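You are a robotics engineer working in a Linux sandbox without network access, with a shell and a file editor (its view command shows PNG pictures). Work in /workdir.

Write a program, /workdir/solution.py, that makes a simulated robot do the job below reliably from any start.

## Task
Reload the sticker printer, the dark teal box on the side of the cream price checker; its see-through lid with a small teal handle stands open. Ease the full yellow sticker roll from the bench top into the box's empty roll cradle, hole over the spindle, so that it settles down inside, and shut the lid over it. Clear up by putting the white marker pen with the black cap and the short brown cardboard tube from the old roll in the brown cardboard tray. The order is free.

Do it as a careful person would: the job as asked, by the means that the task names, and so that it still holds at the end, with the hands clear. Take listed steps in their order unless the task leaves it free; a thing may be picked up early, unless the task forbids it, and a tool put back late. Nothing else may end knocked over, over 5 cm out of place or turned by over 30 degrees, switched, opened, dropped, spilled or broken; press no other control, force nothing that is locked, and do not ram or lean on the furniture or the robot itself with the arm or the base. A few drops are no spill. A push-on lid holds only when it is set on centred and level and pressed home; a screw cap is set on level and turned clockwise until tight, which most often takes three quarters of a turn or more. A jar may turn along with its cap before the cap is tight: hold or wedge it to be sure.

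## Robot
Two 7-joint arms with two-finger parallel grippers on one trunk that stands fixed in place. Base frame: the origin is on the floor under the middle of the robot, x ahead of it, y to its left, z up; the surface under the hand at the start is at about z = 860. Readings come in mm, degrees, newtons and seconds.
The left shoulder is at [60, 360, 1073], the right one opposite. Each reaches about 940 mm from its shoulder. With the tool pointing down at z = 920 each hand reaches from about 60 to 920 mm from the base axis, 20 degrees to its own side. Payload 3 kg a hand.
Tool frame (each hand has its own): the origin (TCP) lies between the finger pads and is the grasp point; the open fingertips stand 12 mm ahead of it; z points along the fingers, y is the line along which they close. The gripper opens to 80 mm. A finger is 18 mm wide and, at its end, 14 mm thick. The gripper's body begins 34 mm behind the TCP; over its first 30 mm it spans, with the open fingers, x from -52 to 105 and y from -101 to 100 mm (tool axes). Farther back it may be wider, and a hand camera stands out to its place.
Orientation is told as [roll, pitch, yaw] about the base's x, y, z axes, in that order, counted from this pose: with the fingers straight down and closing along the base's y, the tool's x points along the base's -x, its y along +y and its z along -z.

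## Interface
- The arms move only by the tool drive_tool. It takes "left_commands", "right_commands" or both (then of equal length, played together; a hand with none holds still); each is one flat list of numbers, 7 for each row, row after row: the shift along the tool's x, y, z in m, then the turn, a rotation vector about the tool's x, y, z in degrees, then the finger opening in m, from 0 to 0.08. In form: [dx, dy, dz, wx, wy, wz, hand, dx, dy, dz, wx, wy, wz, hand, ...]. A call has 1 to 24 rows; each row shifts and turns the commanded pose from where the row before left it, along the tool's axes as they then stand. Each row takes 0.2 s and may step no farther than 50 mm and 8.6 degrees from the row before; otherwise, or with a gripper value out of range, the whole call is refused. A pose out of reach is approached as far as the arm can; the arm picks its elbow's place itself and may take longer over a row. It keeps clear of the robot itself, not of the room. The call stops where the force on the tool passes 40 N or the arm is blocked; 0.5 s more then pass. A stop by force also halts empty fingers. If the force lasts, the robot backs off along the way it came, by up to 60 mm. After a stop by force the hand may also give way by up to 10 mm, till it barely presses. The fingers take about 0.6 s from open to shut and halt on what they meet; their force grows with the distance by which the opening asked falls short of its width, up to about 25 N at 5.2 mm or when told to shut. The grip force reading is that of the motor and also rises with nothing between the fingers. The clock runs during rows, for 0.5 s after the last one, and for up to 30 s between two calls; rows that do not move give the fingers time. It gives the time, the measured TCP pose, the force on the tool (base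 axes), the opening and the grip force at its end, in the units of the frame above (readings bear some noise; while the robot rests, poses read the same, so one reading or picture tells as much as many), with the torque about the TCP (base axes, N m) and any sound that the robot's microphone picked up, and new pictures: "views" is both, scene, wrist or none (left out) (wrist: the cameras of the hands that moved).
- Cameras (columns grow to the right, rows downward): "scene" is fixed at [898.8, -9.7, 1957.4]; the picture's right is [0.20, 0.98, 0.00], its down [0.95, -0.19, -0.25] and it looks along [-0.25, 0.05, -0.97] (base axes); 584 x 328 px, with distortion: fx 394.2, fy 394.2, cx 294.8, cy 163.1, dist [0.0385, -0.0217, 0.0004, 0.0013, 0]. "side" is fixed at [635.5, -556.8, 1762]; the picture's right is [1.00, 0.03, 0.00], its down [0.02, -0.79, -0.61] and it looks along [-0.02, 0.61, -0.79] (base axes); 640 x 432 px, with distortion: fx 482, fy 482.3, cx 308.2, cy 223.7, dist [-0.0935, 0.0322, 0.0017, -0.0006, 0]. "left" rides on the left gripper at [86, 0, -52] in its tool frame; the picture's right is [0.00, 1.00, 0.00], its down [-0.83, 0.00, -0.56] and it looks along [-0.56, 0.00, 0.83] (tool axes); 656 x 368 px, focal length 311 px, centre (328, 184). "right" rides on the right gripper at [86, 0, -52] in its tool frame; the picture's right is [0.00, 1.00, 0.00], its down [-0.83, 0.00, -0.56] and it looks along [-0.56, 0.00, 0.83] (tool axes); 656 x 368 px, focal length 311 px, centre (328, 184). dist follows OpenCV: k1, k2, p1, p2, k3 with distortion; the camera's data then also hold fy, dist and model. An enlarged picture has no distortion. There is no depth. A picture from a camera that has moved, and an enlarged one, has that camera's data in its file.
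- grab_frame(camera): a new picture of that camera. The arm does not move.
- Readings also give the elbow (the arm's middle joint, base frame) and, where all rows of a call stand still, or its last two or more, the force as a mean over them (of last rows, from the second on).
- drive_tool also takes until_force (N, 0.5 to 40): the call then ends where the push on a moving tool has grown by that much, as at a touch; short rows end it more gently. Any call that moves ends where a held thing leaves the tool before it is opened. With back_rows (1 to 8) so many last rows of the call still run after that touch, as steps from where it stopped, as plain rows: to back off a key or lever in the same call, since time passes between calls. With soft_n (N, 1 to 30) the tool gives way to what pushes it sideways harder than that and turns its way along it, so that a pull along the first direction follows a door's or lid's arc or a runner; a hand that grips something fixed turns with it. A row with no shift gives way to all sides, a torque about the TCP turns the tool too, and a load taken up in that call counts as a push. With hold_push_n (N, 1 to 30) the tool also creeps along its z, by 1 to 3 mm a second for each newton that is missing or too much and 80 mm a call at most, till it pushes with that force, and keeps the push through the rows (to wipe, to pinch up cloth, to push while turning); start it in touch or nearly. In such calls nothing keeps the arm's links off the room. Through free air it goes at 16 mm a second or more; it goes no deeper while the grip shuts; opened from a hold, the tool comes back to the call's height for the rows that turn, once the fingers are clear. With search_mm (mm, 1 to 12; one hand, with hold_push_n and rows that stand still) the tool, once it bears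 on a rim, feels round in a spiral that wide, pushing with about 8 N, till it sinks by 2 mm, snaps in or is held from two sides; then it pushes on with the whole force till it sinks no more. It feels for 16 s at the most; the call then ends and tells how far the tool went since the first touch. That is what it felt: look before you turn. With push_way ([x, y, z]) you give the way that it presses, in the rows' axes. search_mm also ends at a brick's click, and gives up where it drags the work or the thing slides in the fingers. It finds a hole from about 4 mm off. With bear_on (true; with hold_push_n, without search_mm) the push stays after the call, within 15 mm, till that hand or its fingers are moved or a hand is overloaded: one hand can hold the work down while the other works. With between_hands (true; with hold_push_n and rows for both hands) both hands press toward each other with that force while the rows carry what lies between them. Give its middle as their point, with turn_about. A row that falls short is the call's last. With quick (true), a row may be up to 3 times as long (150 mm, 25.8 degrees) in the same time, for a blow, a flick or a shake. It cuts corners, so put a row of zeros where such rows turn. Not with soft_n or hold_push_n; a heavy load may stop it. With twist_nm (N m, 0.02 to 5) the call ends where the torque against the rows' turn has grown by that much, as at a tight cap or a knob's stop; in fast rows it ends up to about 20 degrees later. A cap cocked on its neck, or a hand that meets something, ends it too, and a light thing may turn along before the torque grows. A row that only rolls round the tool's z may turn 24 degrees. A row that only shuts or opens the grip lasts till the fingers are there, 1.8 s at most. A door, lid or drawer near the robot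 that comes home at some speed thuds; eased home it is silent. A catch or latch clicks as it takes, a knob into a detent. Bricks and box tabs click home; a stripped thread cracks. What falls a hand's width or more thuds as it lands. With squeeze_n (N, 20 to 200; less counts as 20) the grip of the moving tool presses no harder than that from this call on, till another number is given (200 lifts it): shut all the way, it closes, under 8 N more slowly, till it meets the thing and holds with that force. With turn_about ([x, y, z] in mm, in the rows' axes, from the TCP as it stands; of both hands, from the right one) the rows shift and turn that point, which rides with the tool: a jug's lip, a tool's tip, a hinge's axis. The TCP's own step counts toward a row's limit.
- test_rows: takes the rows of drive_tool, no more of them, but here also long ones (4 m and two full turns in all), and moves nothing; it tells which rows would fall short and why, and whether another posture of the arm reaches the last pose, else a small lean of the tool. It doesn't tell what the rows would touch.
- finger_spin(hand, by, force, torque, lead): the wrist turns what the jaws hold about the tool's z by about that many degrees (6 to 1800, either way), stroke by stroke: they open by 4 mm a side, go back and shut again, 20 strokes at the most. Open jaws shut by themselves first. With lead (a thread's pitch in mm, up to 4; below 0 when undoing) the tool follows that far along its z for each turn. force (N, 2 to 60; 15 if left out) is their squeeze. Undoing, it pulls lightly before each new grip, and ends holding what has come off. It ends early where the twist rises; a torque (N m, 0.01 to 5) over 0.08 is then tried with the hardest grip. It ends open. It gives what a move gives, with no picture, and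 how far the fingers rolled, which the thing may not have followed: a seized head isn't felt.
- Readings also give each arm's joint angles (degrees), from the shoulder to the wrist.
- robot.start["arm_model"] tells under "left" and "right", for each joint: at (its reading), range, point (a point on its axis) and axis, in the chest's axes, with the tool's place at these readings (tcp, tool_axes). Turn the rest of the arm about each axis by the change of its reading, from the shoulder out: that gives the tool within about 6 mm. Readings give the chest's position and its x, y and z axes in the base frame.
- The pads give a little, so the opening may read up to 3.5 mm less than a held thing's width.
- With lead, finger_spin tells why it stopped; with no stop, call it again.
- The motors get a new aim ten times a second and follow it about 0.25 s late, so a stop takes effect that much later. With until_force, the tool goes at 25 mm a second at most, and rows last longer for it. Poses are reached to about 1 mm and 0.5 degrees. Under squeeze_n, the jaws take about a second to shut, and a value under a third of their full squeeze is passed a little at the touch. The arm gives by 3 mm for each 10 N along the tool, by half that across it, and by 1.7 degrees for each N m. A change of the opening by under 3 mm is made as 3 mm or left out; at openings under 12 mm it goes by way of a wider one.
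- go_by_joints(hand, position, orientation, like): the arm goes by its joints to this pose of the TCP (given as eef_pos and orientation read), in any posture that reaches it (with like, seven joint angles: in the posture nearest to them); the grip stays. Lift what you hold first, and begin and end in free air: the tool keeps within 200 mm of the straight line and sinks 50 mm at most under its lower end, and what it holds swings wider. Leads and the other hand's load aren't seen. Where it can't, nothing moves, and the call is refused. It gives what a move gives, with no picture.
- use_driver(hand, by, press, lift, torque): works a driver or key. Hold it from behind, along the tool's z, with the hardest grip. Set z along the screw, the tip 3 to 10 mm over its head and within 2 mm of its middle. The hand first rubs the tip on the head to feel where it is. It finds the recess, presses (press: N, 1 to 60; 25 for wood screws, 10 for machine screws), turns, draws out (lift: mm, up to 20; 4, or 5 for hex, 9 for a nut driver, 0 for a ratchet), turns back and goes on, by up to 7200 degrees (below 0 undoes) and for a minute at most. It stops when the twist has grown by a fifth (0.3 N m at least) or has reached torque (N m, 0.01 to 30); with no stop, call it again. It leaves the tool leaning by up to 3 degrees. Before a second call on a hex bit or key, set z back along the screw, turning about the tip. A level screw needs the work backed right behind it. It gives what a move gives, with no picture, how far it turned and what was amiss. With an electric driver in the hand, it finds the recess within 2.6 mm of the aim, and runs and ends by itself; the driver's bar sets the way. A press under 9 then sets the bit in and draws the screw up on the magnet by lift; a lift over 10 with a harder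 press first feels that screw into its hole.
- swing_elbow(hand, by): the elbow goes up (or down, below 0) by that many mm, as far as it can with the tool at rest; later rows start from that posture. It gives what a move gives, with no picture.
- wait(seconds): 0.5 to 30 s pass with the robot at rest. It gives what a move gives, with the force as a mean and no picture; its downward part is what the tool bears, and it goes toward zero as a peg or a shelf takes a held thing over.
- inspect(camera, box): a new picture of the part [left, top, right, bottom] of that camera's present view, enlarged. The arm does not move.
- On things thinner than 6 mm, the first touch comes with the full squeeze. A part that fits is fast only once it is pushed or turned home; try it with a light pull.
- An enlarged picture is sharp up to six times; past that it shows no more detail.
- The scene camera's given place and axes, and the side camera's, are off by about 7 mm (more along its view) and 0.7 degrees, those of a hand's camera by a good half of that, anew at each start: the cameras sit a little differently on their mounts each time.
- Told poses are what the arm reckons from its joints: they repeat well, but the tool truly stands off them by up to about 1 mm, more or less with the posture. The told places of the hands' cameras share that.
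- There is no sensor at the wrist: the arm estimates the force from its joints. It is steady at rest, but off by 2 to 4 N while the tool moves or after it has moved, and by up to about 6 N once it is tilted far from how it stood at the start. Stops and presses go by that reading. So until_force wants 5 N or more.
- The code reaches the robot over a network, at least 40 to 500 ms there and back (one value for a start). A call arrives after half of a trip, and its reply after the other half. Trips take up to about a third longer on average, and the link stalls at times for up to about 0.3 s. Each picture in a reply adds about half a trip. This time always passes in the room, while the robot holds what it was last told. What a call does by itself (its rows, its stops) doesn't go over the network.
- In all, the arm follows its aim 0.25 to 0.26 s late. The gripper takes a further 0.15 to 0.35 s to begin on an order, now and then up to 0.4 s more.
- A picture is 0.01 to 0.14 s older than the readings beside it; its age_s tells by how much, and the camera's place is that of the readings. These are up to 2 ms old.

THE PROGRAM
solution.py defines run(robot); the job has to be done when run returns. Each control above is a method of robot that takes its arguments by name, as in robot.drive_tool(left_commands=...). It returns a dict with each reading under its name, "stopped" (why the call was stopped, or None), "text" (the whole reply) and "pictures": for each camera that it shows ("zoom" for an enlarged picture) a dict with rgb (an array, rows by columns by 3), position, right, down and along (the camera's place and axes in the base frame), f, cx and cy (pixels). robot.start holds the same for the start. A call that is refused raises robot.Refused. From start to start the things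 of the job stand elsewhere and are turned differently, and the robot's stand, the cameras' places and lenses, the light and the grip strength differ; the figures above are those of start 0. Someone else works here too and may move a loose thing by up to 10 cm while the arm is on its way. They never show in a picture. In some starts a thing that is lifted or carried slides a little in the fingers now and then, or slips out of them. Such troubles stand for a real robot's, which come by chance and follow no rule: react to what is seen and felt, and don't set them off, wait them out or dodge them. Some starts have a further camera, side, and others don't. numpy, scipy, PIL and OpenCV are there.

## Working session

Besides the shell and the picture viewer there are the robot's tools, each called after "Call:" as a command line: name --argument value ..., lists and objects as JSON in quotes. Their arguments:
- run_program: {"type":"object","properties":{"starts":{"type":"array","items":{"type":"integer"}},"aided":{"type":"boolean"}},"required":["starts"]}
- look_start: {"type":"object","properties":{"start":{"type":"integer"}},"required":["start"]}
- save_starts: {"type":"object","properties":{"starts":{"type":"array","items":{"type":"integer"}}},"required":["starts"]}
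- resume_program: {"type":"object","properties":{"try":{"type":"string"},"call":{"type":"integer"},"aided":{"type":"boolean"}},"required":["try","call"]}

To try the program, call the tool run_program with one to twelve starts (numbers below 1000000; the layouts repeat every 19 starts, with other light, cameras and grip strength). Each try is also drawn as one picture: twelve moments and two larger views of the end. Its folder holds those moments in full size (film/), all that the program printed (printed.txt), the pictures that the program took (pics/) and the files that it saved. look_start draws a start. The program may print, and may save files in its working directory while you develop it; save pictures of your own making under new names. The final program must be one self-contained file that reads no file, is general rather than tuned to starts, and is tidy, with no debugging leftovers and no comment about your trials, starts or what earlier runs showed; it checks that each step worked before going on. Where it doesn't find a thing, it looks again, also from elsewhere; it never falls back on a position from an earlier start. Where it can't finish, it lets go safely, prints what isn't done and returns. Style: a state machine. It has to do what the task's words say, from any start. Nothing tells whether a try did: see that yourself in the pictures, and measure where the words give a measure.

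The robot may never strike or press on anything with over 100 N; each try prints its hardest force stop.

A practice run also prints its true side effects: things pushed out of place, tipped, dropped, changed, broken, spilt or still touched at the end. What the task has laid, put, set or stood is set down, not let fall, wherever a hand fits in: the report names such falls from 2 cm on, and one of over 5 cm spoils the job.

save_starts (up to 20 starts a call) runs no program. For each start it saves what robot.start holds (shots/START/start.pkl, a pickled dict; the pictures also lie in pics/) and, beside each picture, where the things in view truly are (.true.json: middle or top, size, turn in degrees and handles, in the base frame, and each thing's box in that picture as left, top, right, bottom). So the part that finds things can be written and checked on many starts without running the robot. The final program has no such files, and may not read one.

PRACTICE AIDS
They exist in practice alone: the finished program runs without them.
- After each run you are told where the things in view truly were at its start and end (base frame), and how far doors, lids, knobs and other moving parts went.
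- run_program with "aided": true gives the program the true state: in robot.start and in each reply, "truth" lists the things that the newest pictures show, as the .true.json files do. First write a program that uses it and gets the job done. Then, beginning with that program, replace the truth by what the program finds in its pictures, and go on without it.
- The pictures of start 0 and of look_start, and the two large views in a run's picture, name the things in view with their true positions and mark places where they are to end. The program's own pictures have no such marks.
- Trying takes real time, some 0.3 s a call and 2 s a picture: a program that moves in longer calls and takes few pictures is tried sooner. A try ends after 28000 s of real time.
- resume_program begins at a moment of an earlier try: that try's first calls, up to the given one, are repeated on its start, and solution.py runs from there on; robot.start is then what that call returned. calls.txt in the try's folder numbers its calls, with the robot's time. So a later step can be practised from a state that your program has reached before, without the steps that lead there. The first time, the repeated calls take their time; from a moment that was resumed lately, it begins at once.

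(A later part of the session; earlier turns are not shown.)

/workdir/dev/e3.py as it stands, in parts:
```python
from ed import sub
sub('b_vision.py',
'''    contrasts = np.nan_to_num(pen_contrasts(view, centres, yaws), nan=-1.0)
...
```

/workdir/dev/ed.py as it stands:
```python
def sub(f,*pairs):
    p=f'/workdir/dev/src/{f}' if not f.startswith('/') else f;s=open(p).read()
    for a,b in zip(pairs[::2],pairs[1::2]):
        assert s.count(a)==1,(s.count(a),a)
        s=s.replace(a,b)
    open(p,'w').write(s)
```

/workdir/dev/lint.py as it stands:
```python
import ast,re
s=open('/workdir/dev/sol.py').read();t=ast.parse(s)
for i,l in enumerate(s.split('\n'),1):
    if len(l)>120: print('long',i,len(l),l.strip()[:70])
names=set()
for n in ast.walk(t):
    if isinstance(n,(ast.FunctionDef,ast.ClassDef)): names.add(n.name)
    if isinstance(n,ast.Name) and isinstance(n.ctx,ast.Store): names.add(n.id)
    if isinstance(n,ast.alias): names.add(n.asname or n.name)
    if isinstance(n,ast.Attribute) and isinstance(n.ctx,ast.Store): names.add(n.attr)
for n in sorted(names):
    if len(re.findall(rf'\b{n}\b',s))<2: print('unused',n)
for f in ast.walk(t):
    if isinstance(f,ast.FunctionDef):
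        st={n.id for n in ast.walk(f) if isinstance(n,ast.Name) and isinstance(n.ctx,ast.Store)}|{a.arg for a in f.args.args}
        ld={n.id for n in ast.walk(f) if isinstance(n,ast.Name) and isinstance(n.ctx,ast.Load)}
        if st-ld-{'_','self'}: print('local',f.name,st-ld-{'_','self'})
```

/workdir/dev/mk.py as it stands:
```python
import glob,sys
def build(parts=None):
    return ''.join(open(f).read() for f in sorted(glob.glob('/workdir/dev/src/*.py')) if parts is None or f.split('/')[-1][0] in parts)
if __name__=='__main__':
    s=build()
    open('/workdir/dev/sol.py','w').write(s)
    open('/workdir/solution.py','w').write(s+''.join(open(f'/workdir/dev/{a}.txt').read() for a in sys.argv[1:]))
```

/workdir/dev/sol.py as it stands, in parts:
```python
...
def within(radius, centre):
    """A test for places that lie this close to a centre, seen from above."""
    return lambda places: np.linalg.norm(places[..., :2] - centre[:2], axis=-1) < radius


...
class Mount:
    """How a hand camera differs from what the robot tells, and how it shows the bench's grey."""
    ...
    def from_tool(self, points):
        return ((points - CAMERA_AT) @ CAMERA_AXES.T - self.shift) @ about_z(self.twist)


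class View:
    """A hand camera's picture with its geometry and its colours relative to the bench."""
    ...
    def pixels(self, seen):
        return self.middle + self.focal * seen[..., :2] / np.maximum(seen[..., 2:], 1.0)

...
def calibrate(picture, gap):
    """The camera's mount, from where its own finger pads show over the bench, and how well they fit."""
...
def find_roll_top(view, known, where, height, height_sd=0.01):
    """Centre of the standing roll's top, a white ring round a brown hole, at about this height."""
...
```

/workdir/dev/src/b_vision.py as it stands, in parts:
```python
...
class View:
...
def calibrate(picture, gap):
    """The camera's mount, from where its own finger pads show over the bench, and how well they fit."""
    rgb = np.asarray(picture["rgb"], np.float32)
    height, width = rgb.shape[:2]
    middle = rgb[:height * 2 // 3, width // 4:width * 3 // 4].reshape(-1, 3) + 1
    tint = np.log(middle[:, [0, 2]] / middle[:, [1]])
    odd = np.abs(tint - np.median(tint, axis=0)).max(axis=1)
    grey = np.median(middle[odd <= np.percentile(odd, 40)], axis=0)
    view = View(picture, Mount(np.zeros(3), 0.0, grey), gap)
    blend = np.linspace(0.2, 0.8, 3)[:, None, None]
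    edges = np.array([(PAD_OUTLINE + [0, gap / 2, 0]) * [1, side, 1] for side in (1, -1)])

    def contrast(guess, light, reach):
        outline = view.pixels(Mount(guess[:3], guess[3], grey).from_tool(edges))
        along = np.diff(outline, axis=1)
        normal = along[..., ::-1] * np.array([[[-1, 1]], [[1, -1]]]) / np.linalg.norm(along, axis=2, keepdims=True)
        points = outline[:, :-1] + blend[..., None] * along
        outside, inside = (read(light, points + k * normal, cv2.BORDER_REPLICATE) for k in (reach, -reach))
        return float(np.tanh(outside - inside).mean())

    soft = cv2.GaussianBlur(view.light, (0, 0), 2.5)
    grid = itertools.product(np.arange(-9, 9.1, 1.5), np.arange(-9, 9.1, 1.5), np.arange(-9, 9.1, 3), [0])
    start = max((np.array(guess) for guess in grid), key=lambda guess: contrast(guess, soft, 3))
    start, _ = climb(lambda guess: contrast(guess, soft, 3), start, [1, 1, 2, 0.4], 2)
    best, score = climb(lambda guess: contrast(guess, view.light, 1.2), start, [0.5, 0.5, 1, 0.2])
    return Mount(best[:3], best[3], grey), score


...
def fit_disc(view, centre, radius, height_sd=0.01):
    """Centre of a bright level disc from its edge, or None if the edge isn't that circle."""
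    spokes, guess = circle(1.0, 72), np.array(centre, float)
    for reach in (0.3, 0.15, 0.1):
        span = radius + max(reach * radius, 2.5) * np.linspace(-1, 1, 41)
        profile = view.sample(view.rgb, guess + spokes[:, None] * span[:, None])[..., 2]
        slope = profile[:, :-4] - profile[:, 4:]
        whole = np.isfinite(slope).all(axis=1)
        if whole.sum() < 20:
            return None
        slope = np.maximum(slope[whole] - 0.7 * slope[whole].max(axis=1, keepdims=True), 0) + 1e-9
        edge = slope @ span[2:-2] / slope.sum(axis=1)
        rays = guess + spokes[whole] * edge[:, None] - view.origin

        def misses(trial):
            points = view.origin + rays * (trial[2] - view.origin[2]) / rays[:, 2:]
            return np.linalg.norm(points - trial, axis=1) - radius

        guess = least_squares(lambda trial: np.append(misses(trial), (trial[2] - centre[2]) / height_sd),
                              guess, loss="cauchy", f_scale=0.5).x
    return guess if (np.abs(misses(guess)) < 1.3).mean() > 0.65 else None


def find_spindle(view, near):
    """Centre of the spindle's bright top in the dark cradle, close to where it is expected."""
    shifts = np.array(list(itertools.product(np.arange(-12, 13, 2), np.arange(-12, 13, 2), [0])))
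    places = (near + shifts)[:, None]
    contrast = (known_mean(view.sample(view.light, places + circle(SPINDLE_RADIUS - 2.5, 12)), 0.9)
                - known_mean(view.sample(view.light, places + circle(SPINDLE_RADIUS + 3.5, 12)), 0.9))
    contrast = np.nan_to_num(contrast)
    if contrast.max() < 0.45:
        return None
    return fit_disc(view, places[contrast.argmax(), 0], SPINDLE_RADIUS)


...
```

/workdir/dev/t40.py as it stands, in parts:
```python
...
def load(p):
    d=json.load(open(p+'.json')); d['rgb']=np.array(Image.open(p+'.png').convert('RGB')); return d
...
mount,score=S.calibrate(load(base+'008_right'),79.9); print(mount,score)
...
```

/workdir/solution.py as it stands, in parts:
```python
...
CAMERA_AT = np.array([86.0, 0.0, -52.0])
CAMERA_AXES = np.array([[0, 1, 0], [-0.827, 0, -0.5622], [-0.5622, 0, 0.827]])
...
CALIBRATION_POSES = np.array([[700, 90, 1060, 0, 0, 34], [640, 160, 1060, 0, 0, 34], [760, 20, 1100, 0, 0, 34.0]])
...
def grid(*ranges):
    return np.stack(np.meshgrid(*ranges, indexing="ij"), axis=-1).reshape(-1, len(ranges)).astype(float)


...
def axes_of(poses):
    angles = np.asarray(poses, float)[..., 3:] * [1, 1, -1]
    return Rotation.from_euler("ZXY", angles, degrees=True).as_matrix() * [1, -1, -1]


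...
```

```bash
cd /workdir/dev; cat >> t40.py <<'EOF'
print()
for n in ['008_right','011_right','078_right','083_right','086_right','099_right','102_right','104_right','114_right']:
    print(n,S.calibrate(load(base+n),79.9))
for n in ['014_left','018_left','021_left']:
    print(n,S.calibrate(load(base+n),79.9))
for m in (mount,S.Mount(mount.shift*0,0,mount.grey)):
  for n in ['078_right','083_right','086_right','099_right','102_right','104_right']:
    view=S.View(load(base+n),m,79.9)
    print(n,view.origin.round(1),S.find_roll_top(view,view.clear,S.within(30,true),904,20))
import cv2
im=load(base+'008_right')['rgb'].copy()
big=cv2.resize(im,None,fx=4,fy=4,interpolation=cv2.INTER_CUBIC)
view=S.View(load(base+'008_right'),mount,79.9)
for side in (1,-1):
    px=view.pixels(mount.from_tool((S.PAD_OUTLINE+[0,79.9/2,0])*[1,side,1]))
    cv2.polylines(big,[((px+0.5)*4).astype(np.int32)],False,(255,0,0),1)
Image.fromarray(big[900:1472,500:2150]).save('v209b.png')
EOF
python3 t40.py | tail -26
```

```text
104_right [745.9  93.7 904. ] 1.4 0.4 0.02 0.72 None None

008_right (Mount(shift=array([  1.46875,   1.28125, -11.75   ]), twist=np.float64(-0.15000000000000002), grey=array([123., 118., 115.], dtype=float32)), 0.549347996711731)
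011_right (Mount(shift=array([ 0.625  ,  3.65625, -7.25   ]), twist=np.float64(1.0749999999999997), grey=array([150., 147., 147.], dtype=float32)), 0.42103439569473267)
078_right (Mount(shift=array([  1.5   ,   1.1875, -11.8125]), twist=np.float64(-0.125), grey=array([126., 121., 117.], dtype=float32)), 0.6598247289657593)
083_right (Mount(shift=array([  1.4375,   1.1875, -11.75  ]), twist=np.float64(-0.18750000000000003), grey=array([119.,  89.,  65.], dtype=float32)), 0.6723275184631348)
086_right (Mount(shift=array([  1.4375,   1.1875, -11.75  ]), twist=np.float64(-0.18750000000000003), grey=array([112.,  84.,  61.], dtype=float32)), 0.7111260294914246)
099_right (Mount(shift=array([  1.4375 ,   1.15625, -11.75   ]), twist=np.float64(-0.18750000000000003), grey=array([124., 120., 116.], dtype=float32)), 0.6853333115577698)
102_right (Mount(shift=array([  1.46875,   1.1875 , -11.8125 ]), twist=np.float64(-0.1375), grey=array([124.,  93.,  67.], dtype=float32)), 0.6615889072418213)
104_right (Mount(shift=array([  1.4375,   1.1875, -11.75  ]), twist=np.float64(-0.18750000000000003), grey=array([121.,  91.,  67.], dtype=float32)), 0.7015597820281982)
114_right (Mount(shift=array([  1.5    ,   1.15625, -11.8125 ]), twist=np.float64(-0.11250000000000003), grey=array([122., 118., 114.], dtype=float32)), 0.6845090389251709)
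014_left (Mount(shift=array([-1.5625,  1.75  , -4.25  ]), twist=np.float64(0.6375000000000001), grey=array([123., 121., 117.], dtype=float32)), 0.5397059321403503)
018_left (Mount(shift=array([-1.625 ,  1.8125, -4.    ]), twist=np.float64(0.6375000000000001), grey=array([126., 121., 114.], dtype=float32)), 0.6784787178039551)
021_left (Mount(shift=array([-1.59375,  1.84375, -4.125  ]), twist=np.float64(0.6), grey=array([121., 117., 112.], dtype=float32)), 0.6200034022331238)
078_right [ 742.5   89.1 1111.7] [743.10646731  92.91058779 897.29240064]
083_right [ 765.3  102.4 1051.2] [743.92434225  93.78989567 896.54334537]
086_right [ 764.8  102.1 1089.3] [744.25429738  93.97272121 896.49432645]
099_right [ 742.1   89.  1127.9] [743.36134168  93.09135391 897.07334362]
102_right [ 764.6  103.  1050.6] [743.84313445  93.88533739 896.32599835]
104_right [ 764.4  103.1 1091.4] [744.1743301   94.07896919 896.71875918]
078_right [ 743.    90.9 1099.9] [743.60920406  94.74541274 885.62739788]
083_right [ 767.5  105.4 1039.9] [746.11394954  96.89980427 885.24496241]
086_right [ 767.   105.1 1078. ] [746.43213252  97.09755997 885.18081756]
099_right [ 742.6   90.9 1116.2] [743.91737926  94.97687843 885.33454411]
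102_right [ 766.9  106.  1039.3] [746.06005423  97.03974784 885.02374064]
104_right [ 766.7  106.1 1080.1] [746.37979584  97.25033729 885.44060976]
```

View /workdir/dev/v209b.png

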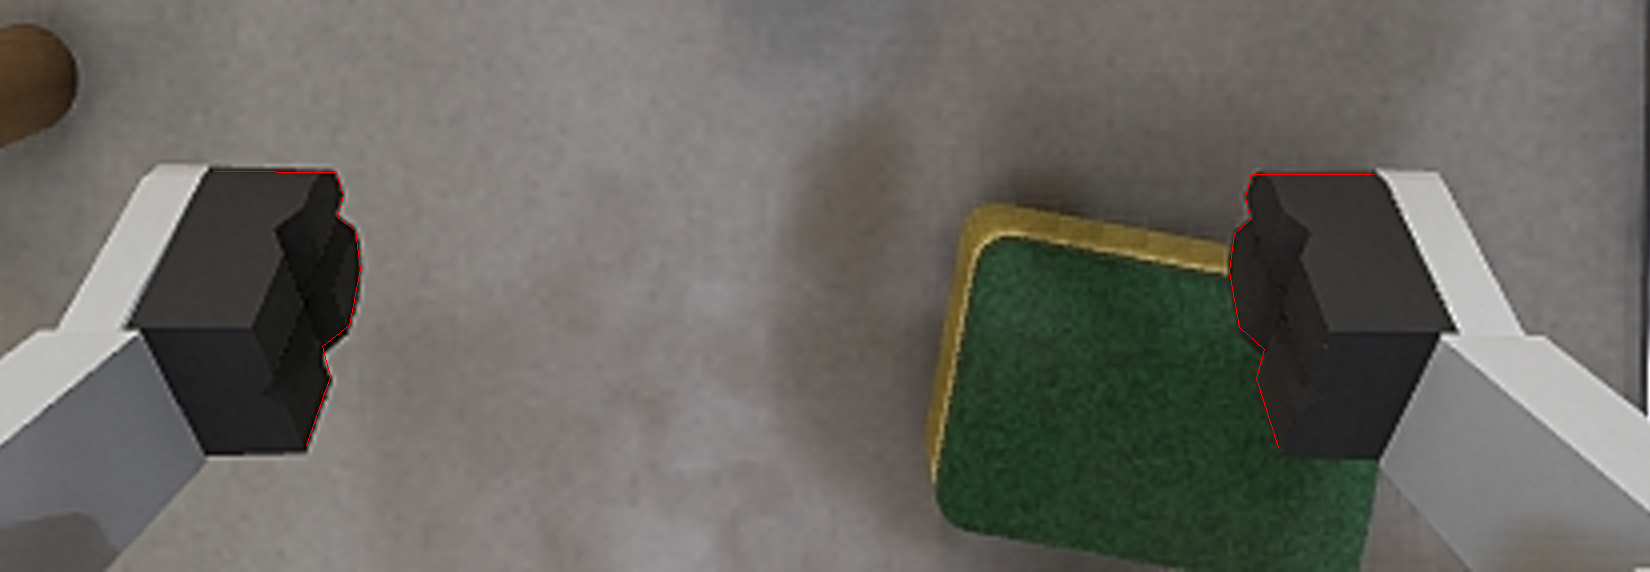

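```bash
cd /workdir/dev; cat > t41.py <<'EOF'
import sys, json, glob, os, numpy as np
from PIL import Image
sys.path.insert(0,'/workdir')
import solution as S
def load(p):
    d=json.load(open(p+'.json')); d['rgb']=np.array(Image.open(p+'.png').convert('RGB')); return d
seen=set()
for run in sorted(glob.glob('/workdir/runs/0[12][0-9]_start*'),reverse=True):
    st=run.split('start')[1]
    if st in seen or run.split('/')[-1][:3] not in ('026','018','017','014','011'): continue
    seen.add(st)
    out=[]
    for arm in ('right','left'):
        pics=[p[:-5] for p in sorted(glob.glob(run+f'/pics/*_{arm}.json'))][1:]
        if not pics: continue
        d=load(pics[0]); mount,score=S.calibrate(d,79.9)
        if score<0.45 and len(pics)>1:
            m2,s2=S.calibrate(load(pics[1]),79.9)
            if s2>score: mount,score=m2,s2
        hs=[]
        for p in pics[:7]:
            v=S.View(load(p),mount,79.9)
            t=S.find_roll_top(v,v.clear,lambda q:(q[...,1]>-120)&(q[...,0]>500)&(q[...,0]<950)&(q[...,1]<400),904,50)
            if t is not None and abs(t[2]-904)<25: hs.append(f'{t[2]-904:+.1f}@{v.origin[2]-904:.0f}')
        out.append(f'{arm[0]} z{mount.shift[2]:+.1f} '+' '.join(hs[-3:]))
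    print(st,' | '.join(out),flush=True)
EOF
timeout 560 python3 t41.py
```

```text
211 r z-8.2 +3.1@395 +2.2@214 +1.5@152 | l z-4.9 +4.0@353
210 r z-11.2 +4.6@396 +1.4@216 +1.5@153 | l z-8.1 +4.1@354 +3.6@215 +14.6@131
209 r z-11.8 -7.5@185 -6.9@224 -7.7@147 | l z-4.2 +6.1@352 +5.0@350 +3.1@262
208 r z-0.9 +1.2@146 +1.4@222 +1.2@145 | l z-2.1 +3.4@249 +5.5@349
207 r z-11.1 +1.4@394 -0.3@215 -0.1@154 | l z-1.8 +3.0@249 +4.7@349
206 r z-6.0 -2.4@391 +1.9@212 +1.3@150 | l z-1.2 +6.0@348
205 r z-10.8 -0.5@396 +0.4@216 +0.8@154 | l z+0.3 +3.7@207 -22.0@91 +2.7@256
204 r z-6.2 +5.5@392 +2.4@212 +1.3@150 | l z-2.8 +2.4@251 +3.4@350 +3.7@350
203 r z-2.0 +6.0@387 +1.2@208 +0.8@146 | l z-3.0 +2.3@210 -12.5@120 +3.0@260
202 r z+0.2 +1.5@145 +1.9@221 +1.7@144 | l z-3.5 +4.2@252 +6.8@351 +6.2@350
201 r z+6.1 +2.6@380 +1.0@200 +0.6@138 | l z+0.4 +5.6@347 +3.1@206 +3.7@222
200 r z-4.5 +10.0@390 +2.9@210 +1.7@148 | l z-5.0 +3.2@253 +2.6@351 +4.4@352
125 r z-1.0 +3.4@386 +2.6@206 +1.8@144 | l z-5.9 +4.8@353 +2.2@213 +2.2@212
122 r z-6.9 +4.3@393 +2.1@212 +1.1@150 | l z+1.8 +6.3@345 +6.0@345 +3.1@205
118 r z-1.0 +3.2@386 +1.0@207 +1.1@145 | l z+2.8 +3.0@245 +3.8@344
117 r z-2.6 +1.6@389 +1.7@209 +1.4@146 | l z-0.5 +7.6@347 +6.5@347 +3.3@207
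116 r z+4.4 +4.4@381 +2.1@201 +1.6@140 | l z-2.7 +5.9@350
115 r z+2.9 +4.3@383 +2.9@203 +2.0@141 | l z-8.0 +4.5@354 +2.2@216 +3.0@215
114 r z+0.2 +10.5@386 +2.2@206 +1.4@145 | l z+0.6 +2.8@346 +3.3@346 -0.6@257
113 r z-3.5 +4.5@251 +2.7@210 +2.3@147 | l z+0.2 +2.7@247 +6.0@348
112 r z+0.0 +3.9@386 +1.0@205 +1.2@143 | l z+4.8 +3.1@243 +4.5@342
111 r z-2.4 +1.8@147 +2.1@224 +1.9@147 | l z-0.1 +2.4@347 +2.8@206 +2.7@117
110 r z+0.7 +4.6@385 +1.9@205 +1.4@142 | l z-11.1 +5.3@357 +0.8@218 +2.5@268
109 r z-2.8 +2.5@388 +1.4@209 +1.2@147 | l z+6.2 +4.7@340 +4.9@341 +3.5@216
108 r z-1.1 +6.1@388 +2.0@206 +1.5@145 | l z+2.9 +7.4@344 +6.2@345 +6.7@204
107 r z-3.8 +5.8@390 +2.6@209 +1.4@149 | l z-0.4 +2.2@248 +2.4@347 +3.4@348
106 r z+4.1 +1.9@382 +2.5@201 +1.9@140 | l z+1.4 +2.8@346 +3.7@345 +2.8@205
105 r z+4.4 +3.8@382 +2.1@201 +1.7@139 | l z+1.4 +3.2@246 +2.4@347 +4.4@345
104 r z-2.2 +5.6@389 +2.1@208 +1.8@147 | l z-2.1 +6.0@349 +4.5@349 +3.9@209
103 r z+1.6 +4.2@384 +2.2@204 +1.4@143 | l z+3.1 +6.1@343 +2.4@343 +2.9@203
102 r z-3.0 +1.1@389 +1.7@209 +1.6@147 | l z-9.2 +5.1@257 +5.3@355 +2.9@231
101 r z-3.3 +2.2@251 +1.2@209 +0.4@147 | l z+0.2 +1.9@92 +1.9@132 +4.4@222
100 r z+9.1 +2.3@136 +2.4@212 +2.4@136 | l z-10.0 +3.8@258 +6.2@357
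48 r z+0.8 +1.3@244 +2.8@205 +2.2@143 | l z-5.2 +2.2@253 +7.5@352 +4.1@352
47 r z+3.9 +3.9@382 +1.6@202 +1.5@140 | l z+0.5 +1.2@347 +3.6@346 +2.0@207
39 r z-2.1 +2.2@250 +1.8@388 | l z+1.2 +3.5@345 +4.0@345 +2.9@205
38 r z-4.9 +2.8@189 +2.0@210 +1.5@149 | l z+0.8 +6.2@347 -16.6@115 +2.9@256
32 r z-10.8 +1.7@394 -1.3@214 -1.1@153 | l z+2.2 +4.8@345 +5.4@345 +2.8@205
27 r z-2.9 +2.9@388 +0.9@208 -0.1@148 | l z-9.4 +3.9@356 +4.8@356 +3.2@216
35 r z-7.9 +3.7@394 +2.2@214 +1.7@151 | l z+11.1 +2.2@335 +2.5@196 +2.4@115
34 r z-7.5 +3.3@393 +2.5@213 +1.8@152 | l z+3.5 +6.3@344 +3.6@203 +3.7@204
26 r z-2.9 +3.7@388 +2.8@208 +2.5@146 | l z-6.7 +5.9@353
25 r z-5.3 -1.3@390 +1.7@211 +1.6@149 | l z-3.2 +4.4@350 +2.7@210 +2.0@95
24 r z-1.4 +9.0@387 +3.2@207 +1.9@145 | l z-8.1 +1.4@256 +4.8@355
23 r z-8.1 +1.2@394 +2.1@214 +1.6@153 | l z+2.9 +3.1@245 +4.6@344
```

```bash
cd /workdir/dev; cat > t42.py <<'EOF'
import sys, json, glob, os, numpy as np
sys.path.insert(0,'/workdir')
import solution as S
pose=S.CALIBRATION_POSES[0]; R=S.axes_of(pose)
for run in sorted(glob.glob('/workdir/runs/026_start*'))+glob.glob('/workdir/runs/014_start32')+glob.glob('/workdir/runs/018_start110')+glob.glob('/workdir/runs/011_start35')+glob.glob('/workdir/runs/017_start100'):
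    out=[]
    for arm in ('right','left'):
        for p in sorted(glob.glob(run+f'/pics/*_{arm}.json'))[1:2]:
            d=json.load(open(p))
            loc=(np.array(d['position'])-pose[:3])@R
            out.append(f"{arm[0]} {loc.round(1)} cam-axes offset {((loc-S.CAMERA_AT)@S.CAMERA_AXES.T).round(1)} along {(np.array(d['along'])@R).round(3)} f {d['f']}")
    print(run.split('/')[-1],' | '.join(out))
EOF
python3 t42.py; cat src/d_arm.py
```

```text
026_start200 r [ 86.3   0.1 -50.7] cam-axes offset [ 0.1 -1.   0.9] along [-0.563  0.     0.826] f 310.8 | l [ 86.7   2.6 -52.1] cam-axes offset [ 2.6 -0.5 -0.5] along [-0.564 -0.001  0.826] f 310.8
026_start201 r [ 86.6  -0.7 -51.3] cam-axes offset [-0.7 -0.9  0.3] along [-0.561  0.001  0.828] f 310.8 | l [ 86.7   1.  -51.9] cam-axes offset [ 1.  -0.7 -0.3] along [-0.563  0.002  0.826] f 310.8
026_start202 r [ 86.6  -0.9 -52.3] cam-axes offset [-0.9 -0.3 -0.6] along [-0.563 -0.002  0.827] f 310.8 | l [ 87.7  -0.5 -52.7] cam-axes offset [-0.5 -1.  -1.5] along [-0.559 -0.001  0.829] f 310.8
026_start203 r [ 86.    0.2 -52.5] cam-axes offset [ 0.2  0.2 -0.4] along [-0.562  0.002  0.827] f 310.8 | l [ 87.1  -0.5 -52.7] cam-axes offset [-0.5 -0.5 -1.2] along [-0.564  0.     0.826] f 310.8
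026_start204 r [ 84.6  -0.3 -51.4] cam-axes offset [-0.3  0.8  1.3] along [-0.565  0.     0.825] f 310.8 | l [ 86.4   1.3 -52.6] cam-axes offset [ 1.3  0.  -0.7] along [-0.56  -0.001  0.828] f 310.8
026_start205 r [ 85.2   1.1 -52.2] cam-axes offset [1.1 0.8 0.3] along [-0.564  0.003  0.826] f 310.8 | l [ 85.8   0.2 -52.8] cam-axes offset [ 0.2  0.6 -0.5] along [-0.565 -0.002  0.825] f 310.8
026_start206 r [ 84.7   0.6 -52.6] cam-axes offset [0.6 1.4 0.2] along [-0.56  -0.003  0.829] f 310.8 | l [ 85.8  -1.2 -53.6] cam-axes offset [-1.2  1.  -1.2] along [-0.559 -0.003  0.829] f 310.8
026_start207 r [ 84.6   0.5 -50.4] cam-axes offset [0.5 0.3 2.1] along [-0.563 -0.001  0.827] f 310.8 | l [ 86.    0.5 -52.5] cam-axes offset [ 0.5  0.2 -0.4] along [-0.562 -0.002  0.827] f 310.8
026_start208 r [ 86.    0.3 -51.1] cam-axes offset [ 0.3 -0.5  0.8] along [-0.561  0.007  0.828] f 310.8 | l [ 85.9   1.  -51.8] cam-axes offset [1.  0.  0.2] along [-0.564  0.     0.826] f 310.8
026_start209 r [ 82.3  -0.2 -43.7] cam-axes offset [-0.2 -1.6  8.9] along [-0.566 -0.     0.825] f 310.8 | l [ 86.5   0.1 -51. ] cam-axes offset [ 0.1 -1.   0.5] along [-0.563 -0.002  0.827] f 310.8
026_start210 r [ 85.9   0.5 -49.8] cam-axes offset [ 0.5 -1.2  1.9] along [-0.56   0.005  0.829] f 310.8 | l [ 86.2   1.8 -53.3] cam-axes offset [ 1.8  0.5 -1.2] along [-0.56   0.002  0.829] f 310.8
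026_start211 r [ 85.7  -2.  -52. ] cam-axes offset [-2.   0.2  0.2] along [-0.562  0.     0.827] f 310.8 | l [ 87.6  -0.6 -52.1] cam-axes offset [-0.6 -1.3 -1. ] along [-0.563  0.002  0.826] f 310.8
014_start32 r [ 84.2   2.1 -50.9] cam-axes offset [2.1 0.9 1.9] along [-0.56  -0.001  0.829] f 310.8 | l [ 85.8  -0.3 -53.9] cam-axes offset [-0.3  1.2 -1.5] along [-0.56   0.004  0.829] f 310.8
018_start110 r [ 85.7  -1.9 -51.8] cam-axes offset [-1.9  0.1  0.3] along [-0.562  0.001  0.827] f 310.8 | l [ 86.6  -1.7 -52.8] cam-axes offset [-1.7 -0.1 -1. ] along [-0.564 -0.002  0.826] f 310.8
011_start35 r [ 86.1  -1.  -51.6] cam-axes offset [-1.  -0.3  0.3] along [-0.561  0.001  0.828] f 310.8 | l [ 86.1   1.1 -52.3] cam-axes offset [ 1.1  0.1 -0.3] along [-0.562  0.001  0.827] f 310.8
017_start100 r [ 85.6  -1.9 -52.2] cam-axes offset [-1.9  0.4  0.1] along [-0.563  0.005  0.827] f 310.8 | l [ 86.6  -0.3 -52.4] cam-axes offset [-0.3 -0.3 -0.7] along [-0.562  0.004  0.827] f 310.8


# -------------------------------------------------------------------- motion

class Mishap(Exception):
    """A step did not work; the job looks again and retries."""


class Arm:
    """One arm: its pose, its fingers, its camera and what it holds."""

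    def __init__(self, robot, name):
        self.robot, self.name, self.side = robot, name, 1 if name == "left" else -1
        self.mount = self.load = self.rest_joints = None
        self.opening, self.heard = OPEN, ""
        self.note(robot.start, np.array([[0, 0, 0, 180.0 * self.side, 0, 0]]))

    def note(self, reply, path):
        """Takes in the readings after a move along this path."""
        self.gap, self.joints = reply[self.name + "_finger_gap"], reply[self.name + "_joint angles"]
        self.heard += str(reply.get("heard") or "")
        self.lost = "left the tool" in str(reply.get("stopped"))
        axes = Rotation.from_euler("xyz", reply[self.name + "_orientation"], degrees=True).as_matrix() * [-1, 1, -1]
        angles = Rotation.from_matrix(axes * [1, -1, -1]).as_euler("ZXY", degrees=True) * [1, 1, -1]
        near = path[np.abs(wrap(path[:, 3] - angles[0])).argmin(), 3]
        angles[0] = near + wrap(angles[0] - near)
        self.measured = np.append(reply[self.name + "_eef_pos"], angles)
        arrived = not reply.get("stopped") and (np.abs(self.measured - path[-1]) < [1.2] * 3 + [0.7] * 3).all()
        self.pose = path[-1].copy() if arrived else self.measured.copy()

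    def rows(self, path):
        poses = np.vstack([self.pose, path])
        axes = axes_of(poses)
        shifts = np.einsum("ni,nij->nj", np.diff(poses[:, :3], axis=0), axes[:-1]) / 1000
        turns = Rotation.from_matrix(axes[:-1].transpose(0, 2, 1) @ axes[1:]).as_rotvec(degrees=True)
        return {self.name + "_commands":
                np.column_stack([shifts, turns, np.full(len(path), self.opening / 1000)]).ravel().tolist()}

    def drive(self, *targets, step=40.0, **options):
        """Straight moves through the targets; returns why the arm stopped early, or None."""
        path = [self.pose]
        for target in targets:
            change = target - path[-1]
            count = max(np.linalg.norm(change[:3]) / step, np.abs(change[3:]).sum() / 8.0, 1)
            path.extend(np.linspace(path[-1], target, int(np.ceil(count)) + 1)[1:])
        for first in range(1, len(path), 24):
            part = np.array(path[first:first + 24])
            reply = self.robot.drive_tool(**self.rows(part), **options)
            self.note(reply, np.vstack([self.pose, part]))
            if reply["stopped"]:
                return reply["stopped"]
        return None

    def move(self, *targets, step=40.0):
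        """A move through free air, which has to arrive."""
        for _ in range(3):
            stopped = self.drive(*targets, step=step)
            self.check_hold()
            if stopped:
                raise Mishap(f"the {self.name} arm was stopped: {stopped}")
            if np.array_equal(self.pose, targets[-1]):
                return
            targets = targets[-1:]
        if (np.abs(self.pose - targets[-1]) > 3).any():
            raise Mishap(f"the {self.name} arm fell short")

    def reachable(self, pose):
        """The pose, drawn in towards the shoulder as far as the arm's reach needs."""
        pose = pose.copy()
        inward = -heading(bearing(pose[:3] - SHOULDER * [1, self.side, 1]))
        pose[:3] += 1.1 * max(stretch(self.side, pose) - REACH, 0) * inward
        return pose

    def route(self, start, target, relief, load):
        """A way to the target that passes over everything on the bench, and no higher than it has to."""
        count = int(max(apart(start, target) / 30, np.abs(target - start)[3:].sum() / 8)) + 1
        way = np.linspace(start, target, count + 1)
        way[1:-1] = np.reshape([self.reachable(pose) for pose in way[1:-1]], (-1, 6))
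        points = hand_points(OPEN) if load is None else np.vstack([hand_points(load.width), load.points()])
        way[:, 2] = np.maximum(way[:, 2], maximum_filter1d(relief.lowest(way, points, 14) + 18, 3))
        return way

    def travel(self, target, relief):
        way = self.route(self.pose, target, relief, self.load)
        if way[0, 2] > self.pose[2] + 5:
            self.move(way[0], step=25)
        self.move(*way[1:], step=40 if self.load else 48)
        if way[-1, 2] > target[2]:
            self.move(target, step=25)

    def can_follow(self, way):
        some = np.array(way)[np.unique(np.linspace(0, len(way) - 1, 24).round().astype(int))]
        try:
            return "fall short" not in self.robot.test_rows(**self.rows(some))["text"]
        except self.robot.Refused:
            return False

    def swing(self, target, posture, relief):
        """Rises over the open bench, then goes by the joints, so that the elbow ends in a known place."""
        if self.pose[2] < ALOFT - 15:
            self.travel(self.reachable(np.append(STAGING[self.name], self.pose[3:])), relief)
        angles = Rotation.from_matrix(axes_of(target) * [-1, 1, -1]).as_euler("xyz", degrees=True)
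        try:
            reply = self.robot.go_by_joints(hand=self.name, position=target[:3].tolist(),
                                            orientation=angles.tolist(), like=list(posture))
        except self.robot.Refused:
            self.travel(target, relief)
            return
        self.note(reply, np.linspace(self.pose, target, 12))
        if reply["stopped"]:
            raise Mishap(f"the {self.name} arm was stopped: {reply['stopped']}")

    def rest(self, relief):
        """Back to the resting pose, out of the other arm's way."""
        if self.rest_joints is not None and np.abs(self.pose - REST[self.name]).max() > 3:
            self.swing(REST[self.name], self.rest_joints, relief)

    def fingers(self, opening, **options):
        self.opening = opening
        self.drive(self.pose, **options)

    def holds(self, name):
        width = 2 * CYLINDERS[name][0]
        return not self.lost and max(width - 6, GRIP[name][0] + 1.3) < self.gap < width + 3

    def check_hold(self):
        if self.load is not None and not self.holds(self.load.name):
            name, self.load = self.load.name, None
            raise Mishap(f"the {name} slipped out of the fingers")

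    def picture(self):
        return self.robot.grab_frame(camera=self.name)["pictures"][self.name]

    def view(self):
        return View(self.picture(), self.mount, self.gap)

    def above(self, place, height):
        """A pose from which the camera looks down on this place from this height."""
        shoulder = SHOULDER * [1, self.side, 1]
        tilt = np.interp(apart(place, shoulder) + height, (800, 950), (18, CAMERA_TILT))
        pose = np.array([0, 0, 0, 0.7 * bearing(place - shoulder), 0, tilt])
        sight = axes_of(pose) @ CAMERA_AXES[2]
        pose[:3] = np.append(place[:2], BENCH) + sight * height / sight[2] - axes_of(pose) @ CAMERA_AT
        return self.reachable(pose)
```

Call:
save_starts --starts '[209,207,210,205,110,100,32,35]'

```text
shots/209: start.pkl, pics/000_scene.true.json, pics/000_right.true.json, pics/000_left.true.json, pics/000_side.true.json
shots/207: start.pkl, pics/000_scene.true.json, pics/000_right.true.json, pics/000_left.true.json, pics/000_side.true.json
shots/210: start.pkl, pics/000_scene.true.json, pics/000_right.true.json, pics/000_left.true.json, pics/000_side.true.json
shots/205: start.pkl, pics/000_scene.true.json, pics/000_right.true.json, pics/000_left.true.json, pics/000_side.true.json
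shots/110: start.pkl, pics/000_scene.true.json, pics/000_right.true.json, pics/000_left.true.json, pics/000_side.true.json
shots/100: start.pkl, pics/000_scene.true.json, pics/000_right.true.json, pics/000_left.true.json, pics/000_side.true.json
shots/32: start.pkl, pics/000_scene.true.json, pics/000_right.true.json, pics/000_left.true.json, pics/000_side.true.json
shots/35: start.pkl, pics/000_scene.true.json, pics/000_right.true.json, pics/000_left.true.json, pics/000_side.true.json
```

```bash
cd /workdir/dev; cat > t43.py <<'EOF'
import sys, glob, pickle, numpy as np
sys.path.insert(0,'/workdir')
import solution as S
from scipy.spatial.transform import Rotation
for p in sorted(glob.glob('/workdir/shots/*/start.pkl')):
    s=pickle.load(open(p,'rb')); out=[]
    for arm in ('right','left'):
        d=s['pictures'][arm]
        R=Rotation.from_euler('xyz',s[arm+'_orientation'],degrees=True).as_matrix()*[-1,1,-1]
        loc=(np.array(d['position'])-s[arm+'_eef_pos'])@R
        told=np.array([d[k] for k in ('right','down','along')])@R
        rv=Rotation.from_matrix(told@S.CAMERA_AXES.T).as_rotvec(degrees=True)
        out.append(f"{arm[0]} {((loc-S.CAMERA_AT)@S.CAMERA_AXES.T).round(1)} {rv.round(2)}")
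    print(p.split('/')[-2],' | '.join(out))
EOF
python3 t43.py; cat dbg.txt 2>/dev/null | head -70
```

```text
0 r [-0.7  0.2  0.3] [-0.    0.07 -0.05] | l [-0.8 -0.1 -0.3] [ 0.    0.09 -0.08]
1 r [ 0.8 -0.2  0.3] [-0.06 -0.06  0.01] | l [ 0.1  0.5 -0.3] [ 0.01 -0.03  0.02]
10 r [ 0.2 -1.6 -0.3] [ 0.01 -0.05 -0.03] | l [ 0.8 -0.3 -0.8] [-0.02 -0.05 -0.09]
100 r [ 0.8 -0.9 -0. ] [0.1  0.12 0.07] | l [ 0.7  0.4 -0.4] [0.01 0.08 0.1 ]
11 r [-0.8 -1.1 -0.3] [ 0.    0.05 -0.05] | l [-0.1 -1.1 -1.5] [ 0.05  0.02 -0.04]
110 r [ 1.2 -0.7 -0.1] [-0.03  0.02 -0.06] | l [ 0.8  0.7 -0.3] [-0.05 -0.   -0.03]
12 r [-1.1 -0.   0.6] [-0.06 -0.04  0.01] | l [-1.  -0.5 -0.8] [-0.05 -0.06  0.06]
13 r [-0.9 -1.5 -0.6] [ 0.    0.04 -0.04] | l [ 0.3 -0.5 -1.3] [-0.03  0.07  0.01]
14 r [ 0.8 -1.5 -0.7] [ 0.07 -0.01 -0.01] | l [ 0.8 -0.3 -0.7] [ 0.06 -0.04  0.  ]
15 r [-0.4  0.2  0.8] [-0.06  0.07  0.01] | l [-0.9  0.1 -0.5] [-0.06  0.08  0.05]
16 r [ 1.  -1.1 -0.5] [-0.01 -0.   -0.02] | l [ 0.6  0.4 -0.4] [-0.01  0.01 -0.04]
17 r [ 0.8 -1.7 -1. ] [ 0.01 -0.03 -0.05] | l [ 1.4  0.2 -1. ] [-0.03  0.04 -0.07]
18 r [0.5 0.4 2.4] [-0.09  0.11  0.03] | l [-0.7  0.9 -0.2] [-0.1   0.15 -0.05]
2 r [-0.3 -1.5 -0.6] [-0.03 -0.02 -0.06] | l [ 0.5 -0.4 -1. ] [-0.04  0.03 -0.11]
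205 r [-0.7 -0.9  0.1] [-0.16  0.04 -0.09] | l [ 0.3 -0.9 -1.5] [-0.14 -0.01 -0.07]
207 r [-1.1 -1.   1. ] [-0.04  0.02 -0.1 ] | l [ 0.1 -0.8 -1.1] [-0.03  0.01 -0.01]
209 r [-0.3  0.6 10.1] [-0.02  0.06 -0.11] | l [-0.8  0.2 -0.1] [-0.04  0.03 -0.05]
210 r [-0.8 -0.2  1.7] [ 0.08 -0.02  0.11] | l [-0.8 -0.4 -1. ] [ 0.04 -0.05  0.15]
3 r [-1.4 -0.8 -0.1] [ 0.12 -0.11  0.  ] | l [ 0.  -0.6 -1.3] [ 0.1  -0.08 -0.01]
32 r [-1.  -1.7  1.8] [-0.01  0.04 -0.03] | l [ 0.3 -0.9 -1.4] [-0.04  0.04  0.01]
35 r [-0.1  0.3  0.3] [-0.   -0.   -0.05] | l [-0.8  0.1 -0.4] [-0.04 -0.08 -0.06]
4 r [ 1.2 -0.7  0.3] [ 0.12  0.04 -0.1 ] | l [ 0.1  0.7 -0.4] [ 0.06  0.01 -0.09]
5 r [-1.  -0.8  0.1] [-0.05  0.15 -0.04] | l [ 0.  -0.7  0.7] [-0.07  0.1  -0.03]
6 r [-0.2  0.3  0.4] [-0.   -0.05  0.03] | l [-0.4  0.1 -0.5] [ 0.03  0.03 -0.03]
7 r [ 0.8 -0.3  0.2] [-0.03 -0.05  0.03] | l [ 0.6  0.9 -0.2] [-0.02  0.01 -0.  ]
8 r [ 0.3 -1.3 -0.5] [-0.02 -0.04 -0.01] | l [ 0.7 -0.6 -0.9] [-0.07 -0.01  0.04]
9 r [-0.1 -1.6 -0.6] [ 0.01  0.06 -0.  ] | l [ 1.1 -0.5 -1.2] [-0.02  0.08 -0.01]


# ---- debugging layer (never part of the final file)
import pickle as _pk, time as _tm
_N=[0]; _LOG=open('log.txt','w')
def _log(*a):
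    _LOG.write(' '.join(str(x) for x in a)+'\n'); _LOG.flush()
_print=print
def print(*a):
    _log('!!',*a); _print(*a)
np.set_printoptions(precision=1,suppress=True,linewidth=200)
_pic=Arm.picture
def _picture(self):
    p=_pic(self); _N[0]+=1
    d=dict(p); d.update(gap=self.gap,pose=self.measured,mount=self.mount and (self.mount.shift,self.mount.twist,self.mount.grey),hand=self.name)
    _pk.dump(d,open(f'p{_N[0]:02d}.pkl','wb')); _log('  pic',_N[0],self.name[0],self.measured)
    return p
Arm.picture=_picture
_note=Arm.note
def _n(self,reply,path):
    _note(self,reply,path)
    _log('    mv',self.name[0],'t',reply['time_s'],path[-1],'err',self.measured-path[-1],'gap',self.gap,'G',reply[self.name+'_gripper_force'],'F',reply[self.name+'_contact_force'],'E',int(reply[self.name+'_elbow'][1]),'J',np.round(self.joints).astype(int).tolist(),reply.get('stopped') or '',reply.get('heard') or '')
Arm.note=_n
_cal=calibrate
def calibrate(p,g):
    r=_cal(p,g); _log('  cal',r); return r
_cf=Arm.can_follow
def _c(self,way):
    r=_cf(self,way)
    if not r: _log('  cannot follow',way[-1],stretch(self.side,way[-1]),wind(self.side,way[-1]))
    return r
Arm.can_follow=_c
def _wrap(name):
    f=getattr(Job,name)
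    def g(self,*a):
        if name!='look': _log('STATE',name,self.name)
        r=f(self,*a)
        if name in('look','check_tray','approach'): _log('  know',{k:v and (v.centre.round(1).tolist(),round(float(v.yaw)),v.standing) for k,v in self.items.items()},'tray',self.tray and (self.tray.foot[:2],round(float(self.tray.yaw),1)),'sp',self.sponge and self.sponge.foot[:2])
        if name=='plan': _log('  plan',self.arm.name,self.goal,self.grasp)
        if name in('prepare','seat_roll'): _log('  printer',self.printer)
        return r
    g.__name__=name; setattr(Job,name,g)
for _s in 'prepare survey choose search aim plan approach take drag set_down check_tray seat_roll check_cradle shut_lid recover look'.split(): _wrap(_s)
_frt=find_roll_top
def find_roll_top(v,k,w,h,sd=0.01):
    r=_frt(v,k,w,h,sd)
    if sd>1:_log('  rolltop',r)
    return r
```

```bash
cd /workdir/dev; cat ed.py; python3 - <<'EOF'
from ed import sub
sub('d_arm.py', '''    def picture(self):
        return self.robot.grab_frame(camera=self.name)["pictures"][self.name]
''', '''    def picture(self):
        """A picture of the hand's camera, its place reckoned from the tool's, as the calibration takes it."""
        picture = self.robot.grab_frame(camera=self.name)["pictures"][self.name]
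        return {**picture, "position": self.measured[:3] + axes_of(self.measured) @ CAMERA_AT}
''')
sub('b_vision.py', '''    grid = itertools.product(np.arange(-9, 9.1, 1.5), np.arange(-9, 9.1, 1.5), np.arange(-9, 9.1, 3), [0])
    start = max((np.array(guess) for guess in grid), key=lambda guess: contrast(guess, soft, 3))
''', '''    guesses = grid(np.arange(-9, 9.1, 1.5), np.arange(-9, 9.1, 1.5), np.arange(-15, 18.1, 3), [0])
    start = max(guesses, key=lambda guess: contrast(guess, soft, 3))
''', '''(np.abs(misses(guess)) < 1.3).mean()''', '''(np.abs(misses(guess)) < 1 + radius / 30).mean()''')
sub('b_vision.py','''np.array(list(itertools.product(np.arange(-12, 13, 2), np.arange(-12, 13, 2), [0])))''','''grid(np.arange(-12, 13, 2), np.arange(-12, 13, 2), [0])''')
EOF
python3 mk.py && python3 lint.py; python3 t40.py | head -8
cat > t44.py <<'EOF'
"told camera place against the one from the last move's reading, over all logged pictures"
import sys, glob, pickle, numpy as np
sys.path.insert(0,'/workdir')
import solution as S
D=[]
for p in sorted(glob.glob('/workdir/runs/01[78]_start*/p*.pkl')):
    d=pickle.load(open(p,'rb'))
    D.append(np.array(d['position'])-d['pose'][:3]-S.axes_of(d['pose'])@S.CAMERA_AT)
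D=np.array(D); print(len(D),D.mean(0),D.std(0),np.abs(D).max(0))
EOF
python3 t44.py
```

```text
def sub(f,*pairs):
    p=f'/workdir/dev/src/{f}' if not f.startswith('/') else f;s=open(p).read()
    for a,b in zip(pairs[::2],pairs[1::2]):
        assert s.count(a)==1,(s.count(a),a)
        s=s.replace(a,b)
    open(p,'w').write(s)
Mount(shift=array([  1.46875,   1.28125, -11.75   ]), twist=np.float64(-0.15000000000000002), grey=array([123., 118., 115.], dtype=float32)) 0.549347996711731
078_right [743.3  93.3 904. ] 1.15 0.4 0.02 0.92 [743.35951502  92.06146312 903.99985109] [743.35951502  92.06146312 903.99985109]
083_right [745.9  93.5 904. ] 1.38 0.38 0.04 0.73 [744.01767125  95.0603659  903.99984764] [744.01625525  95.05702876 903.99984766]
086_right [745.8  93.4 904. ] 1.34 0.4 0.02 0.73 [744.29468912  94.99760858 903.99986082] [744.23414181  93.63129771 903.99986072]
099_right [743.1  93.1 904. ] 1.19 0.4 0.02 0.97 [743.78952271  93.5049552  903.99985773] [743.78952271  93.5049552  903.99985773]
102_right [745.1  95.8 904. ] 1.45 0.38 0.04 0.73 [745.01742749  95.62194444 903.99985001] [744.60837072  95.61565792 903.99984977]
104_right [745.9  93.7 904. ] 1.4 0.4 0.02 0.72 [744.11780986  93.80888052 903.99985753] [744.11780986  93.80888052 903.99985753]

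422 [0.25926964 0.1562313  0.39242706] [0.74279222 0.86116713 0.60329389] [2.62145887 2.34029633 2.58227126]
```

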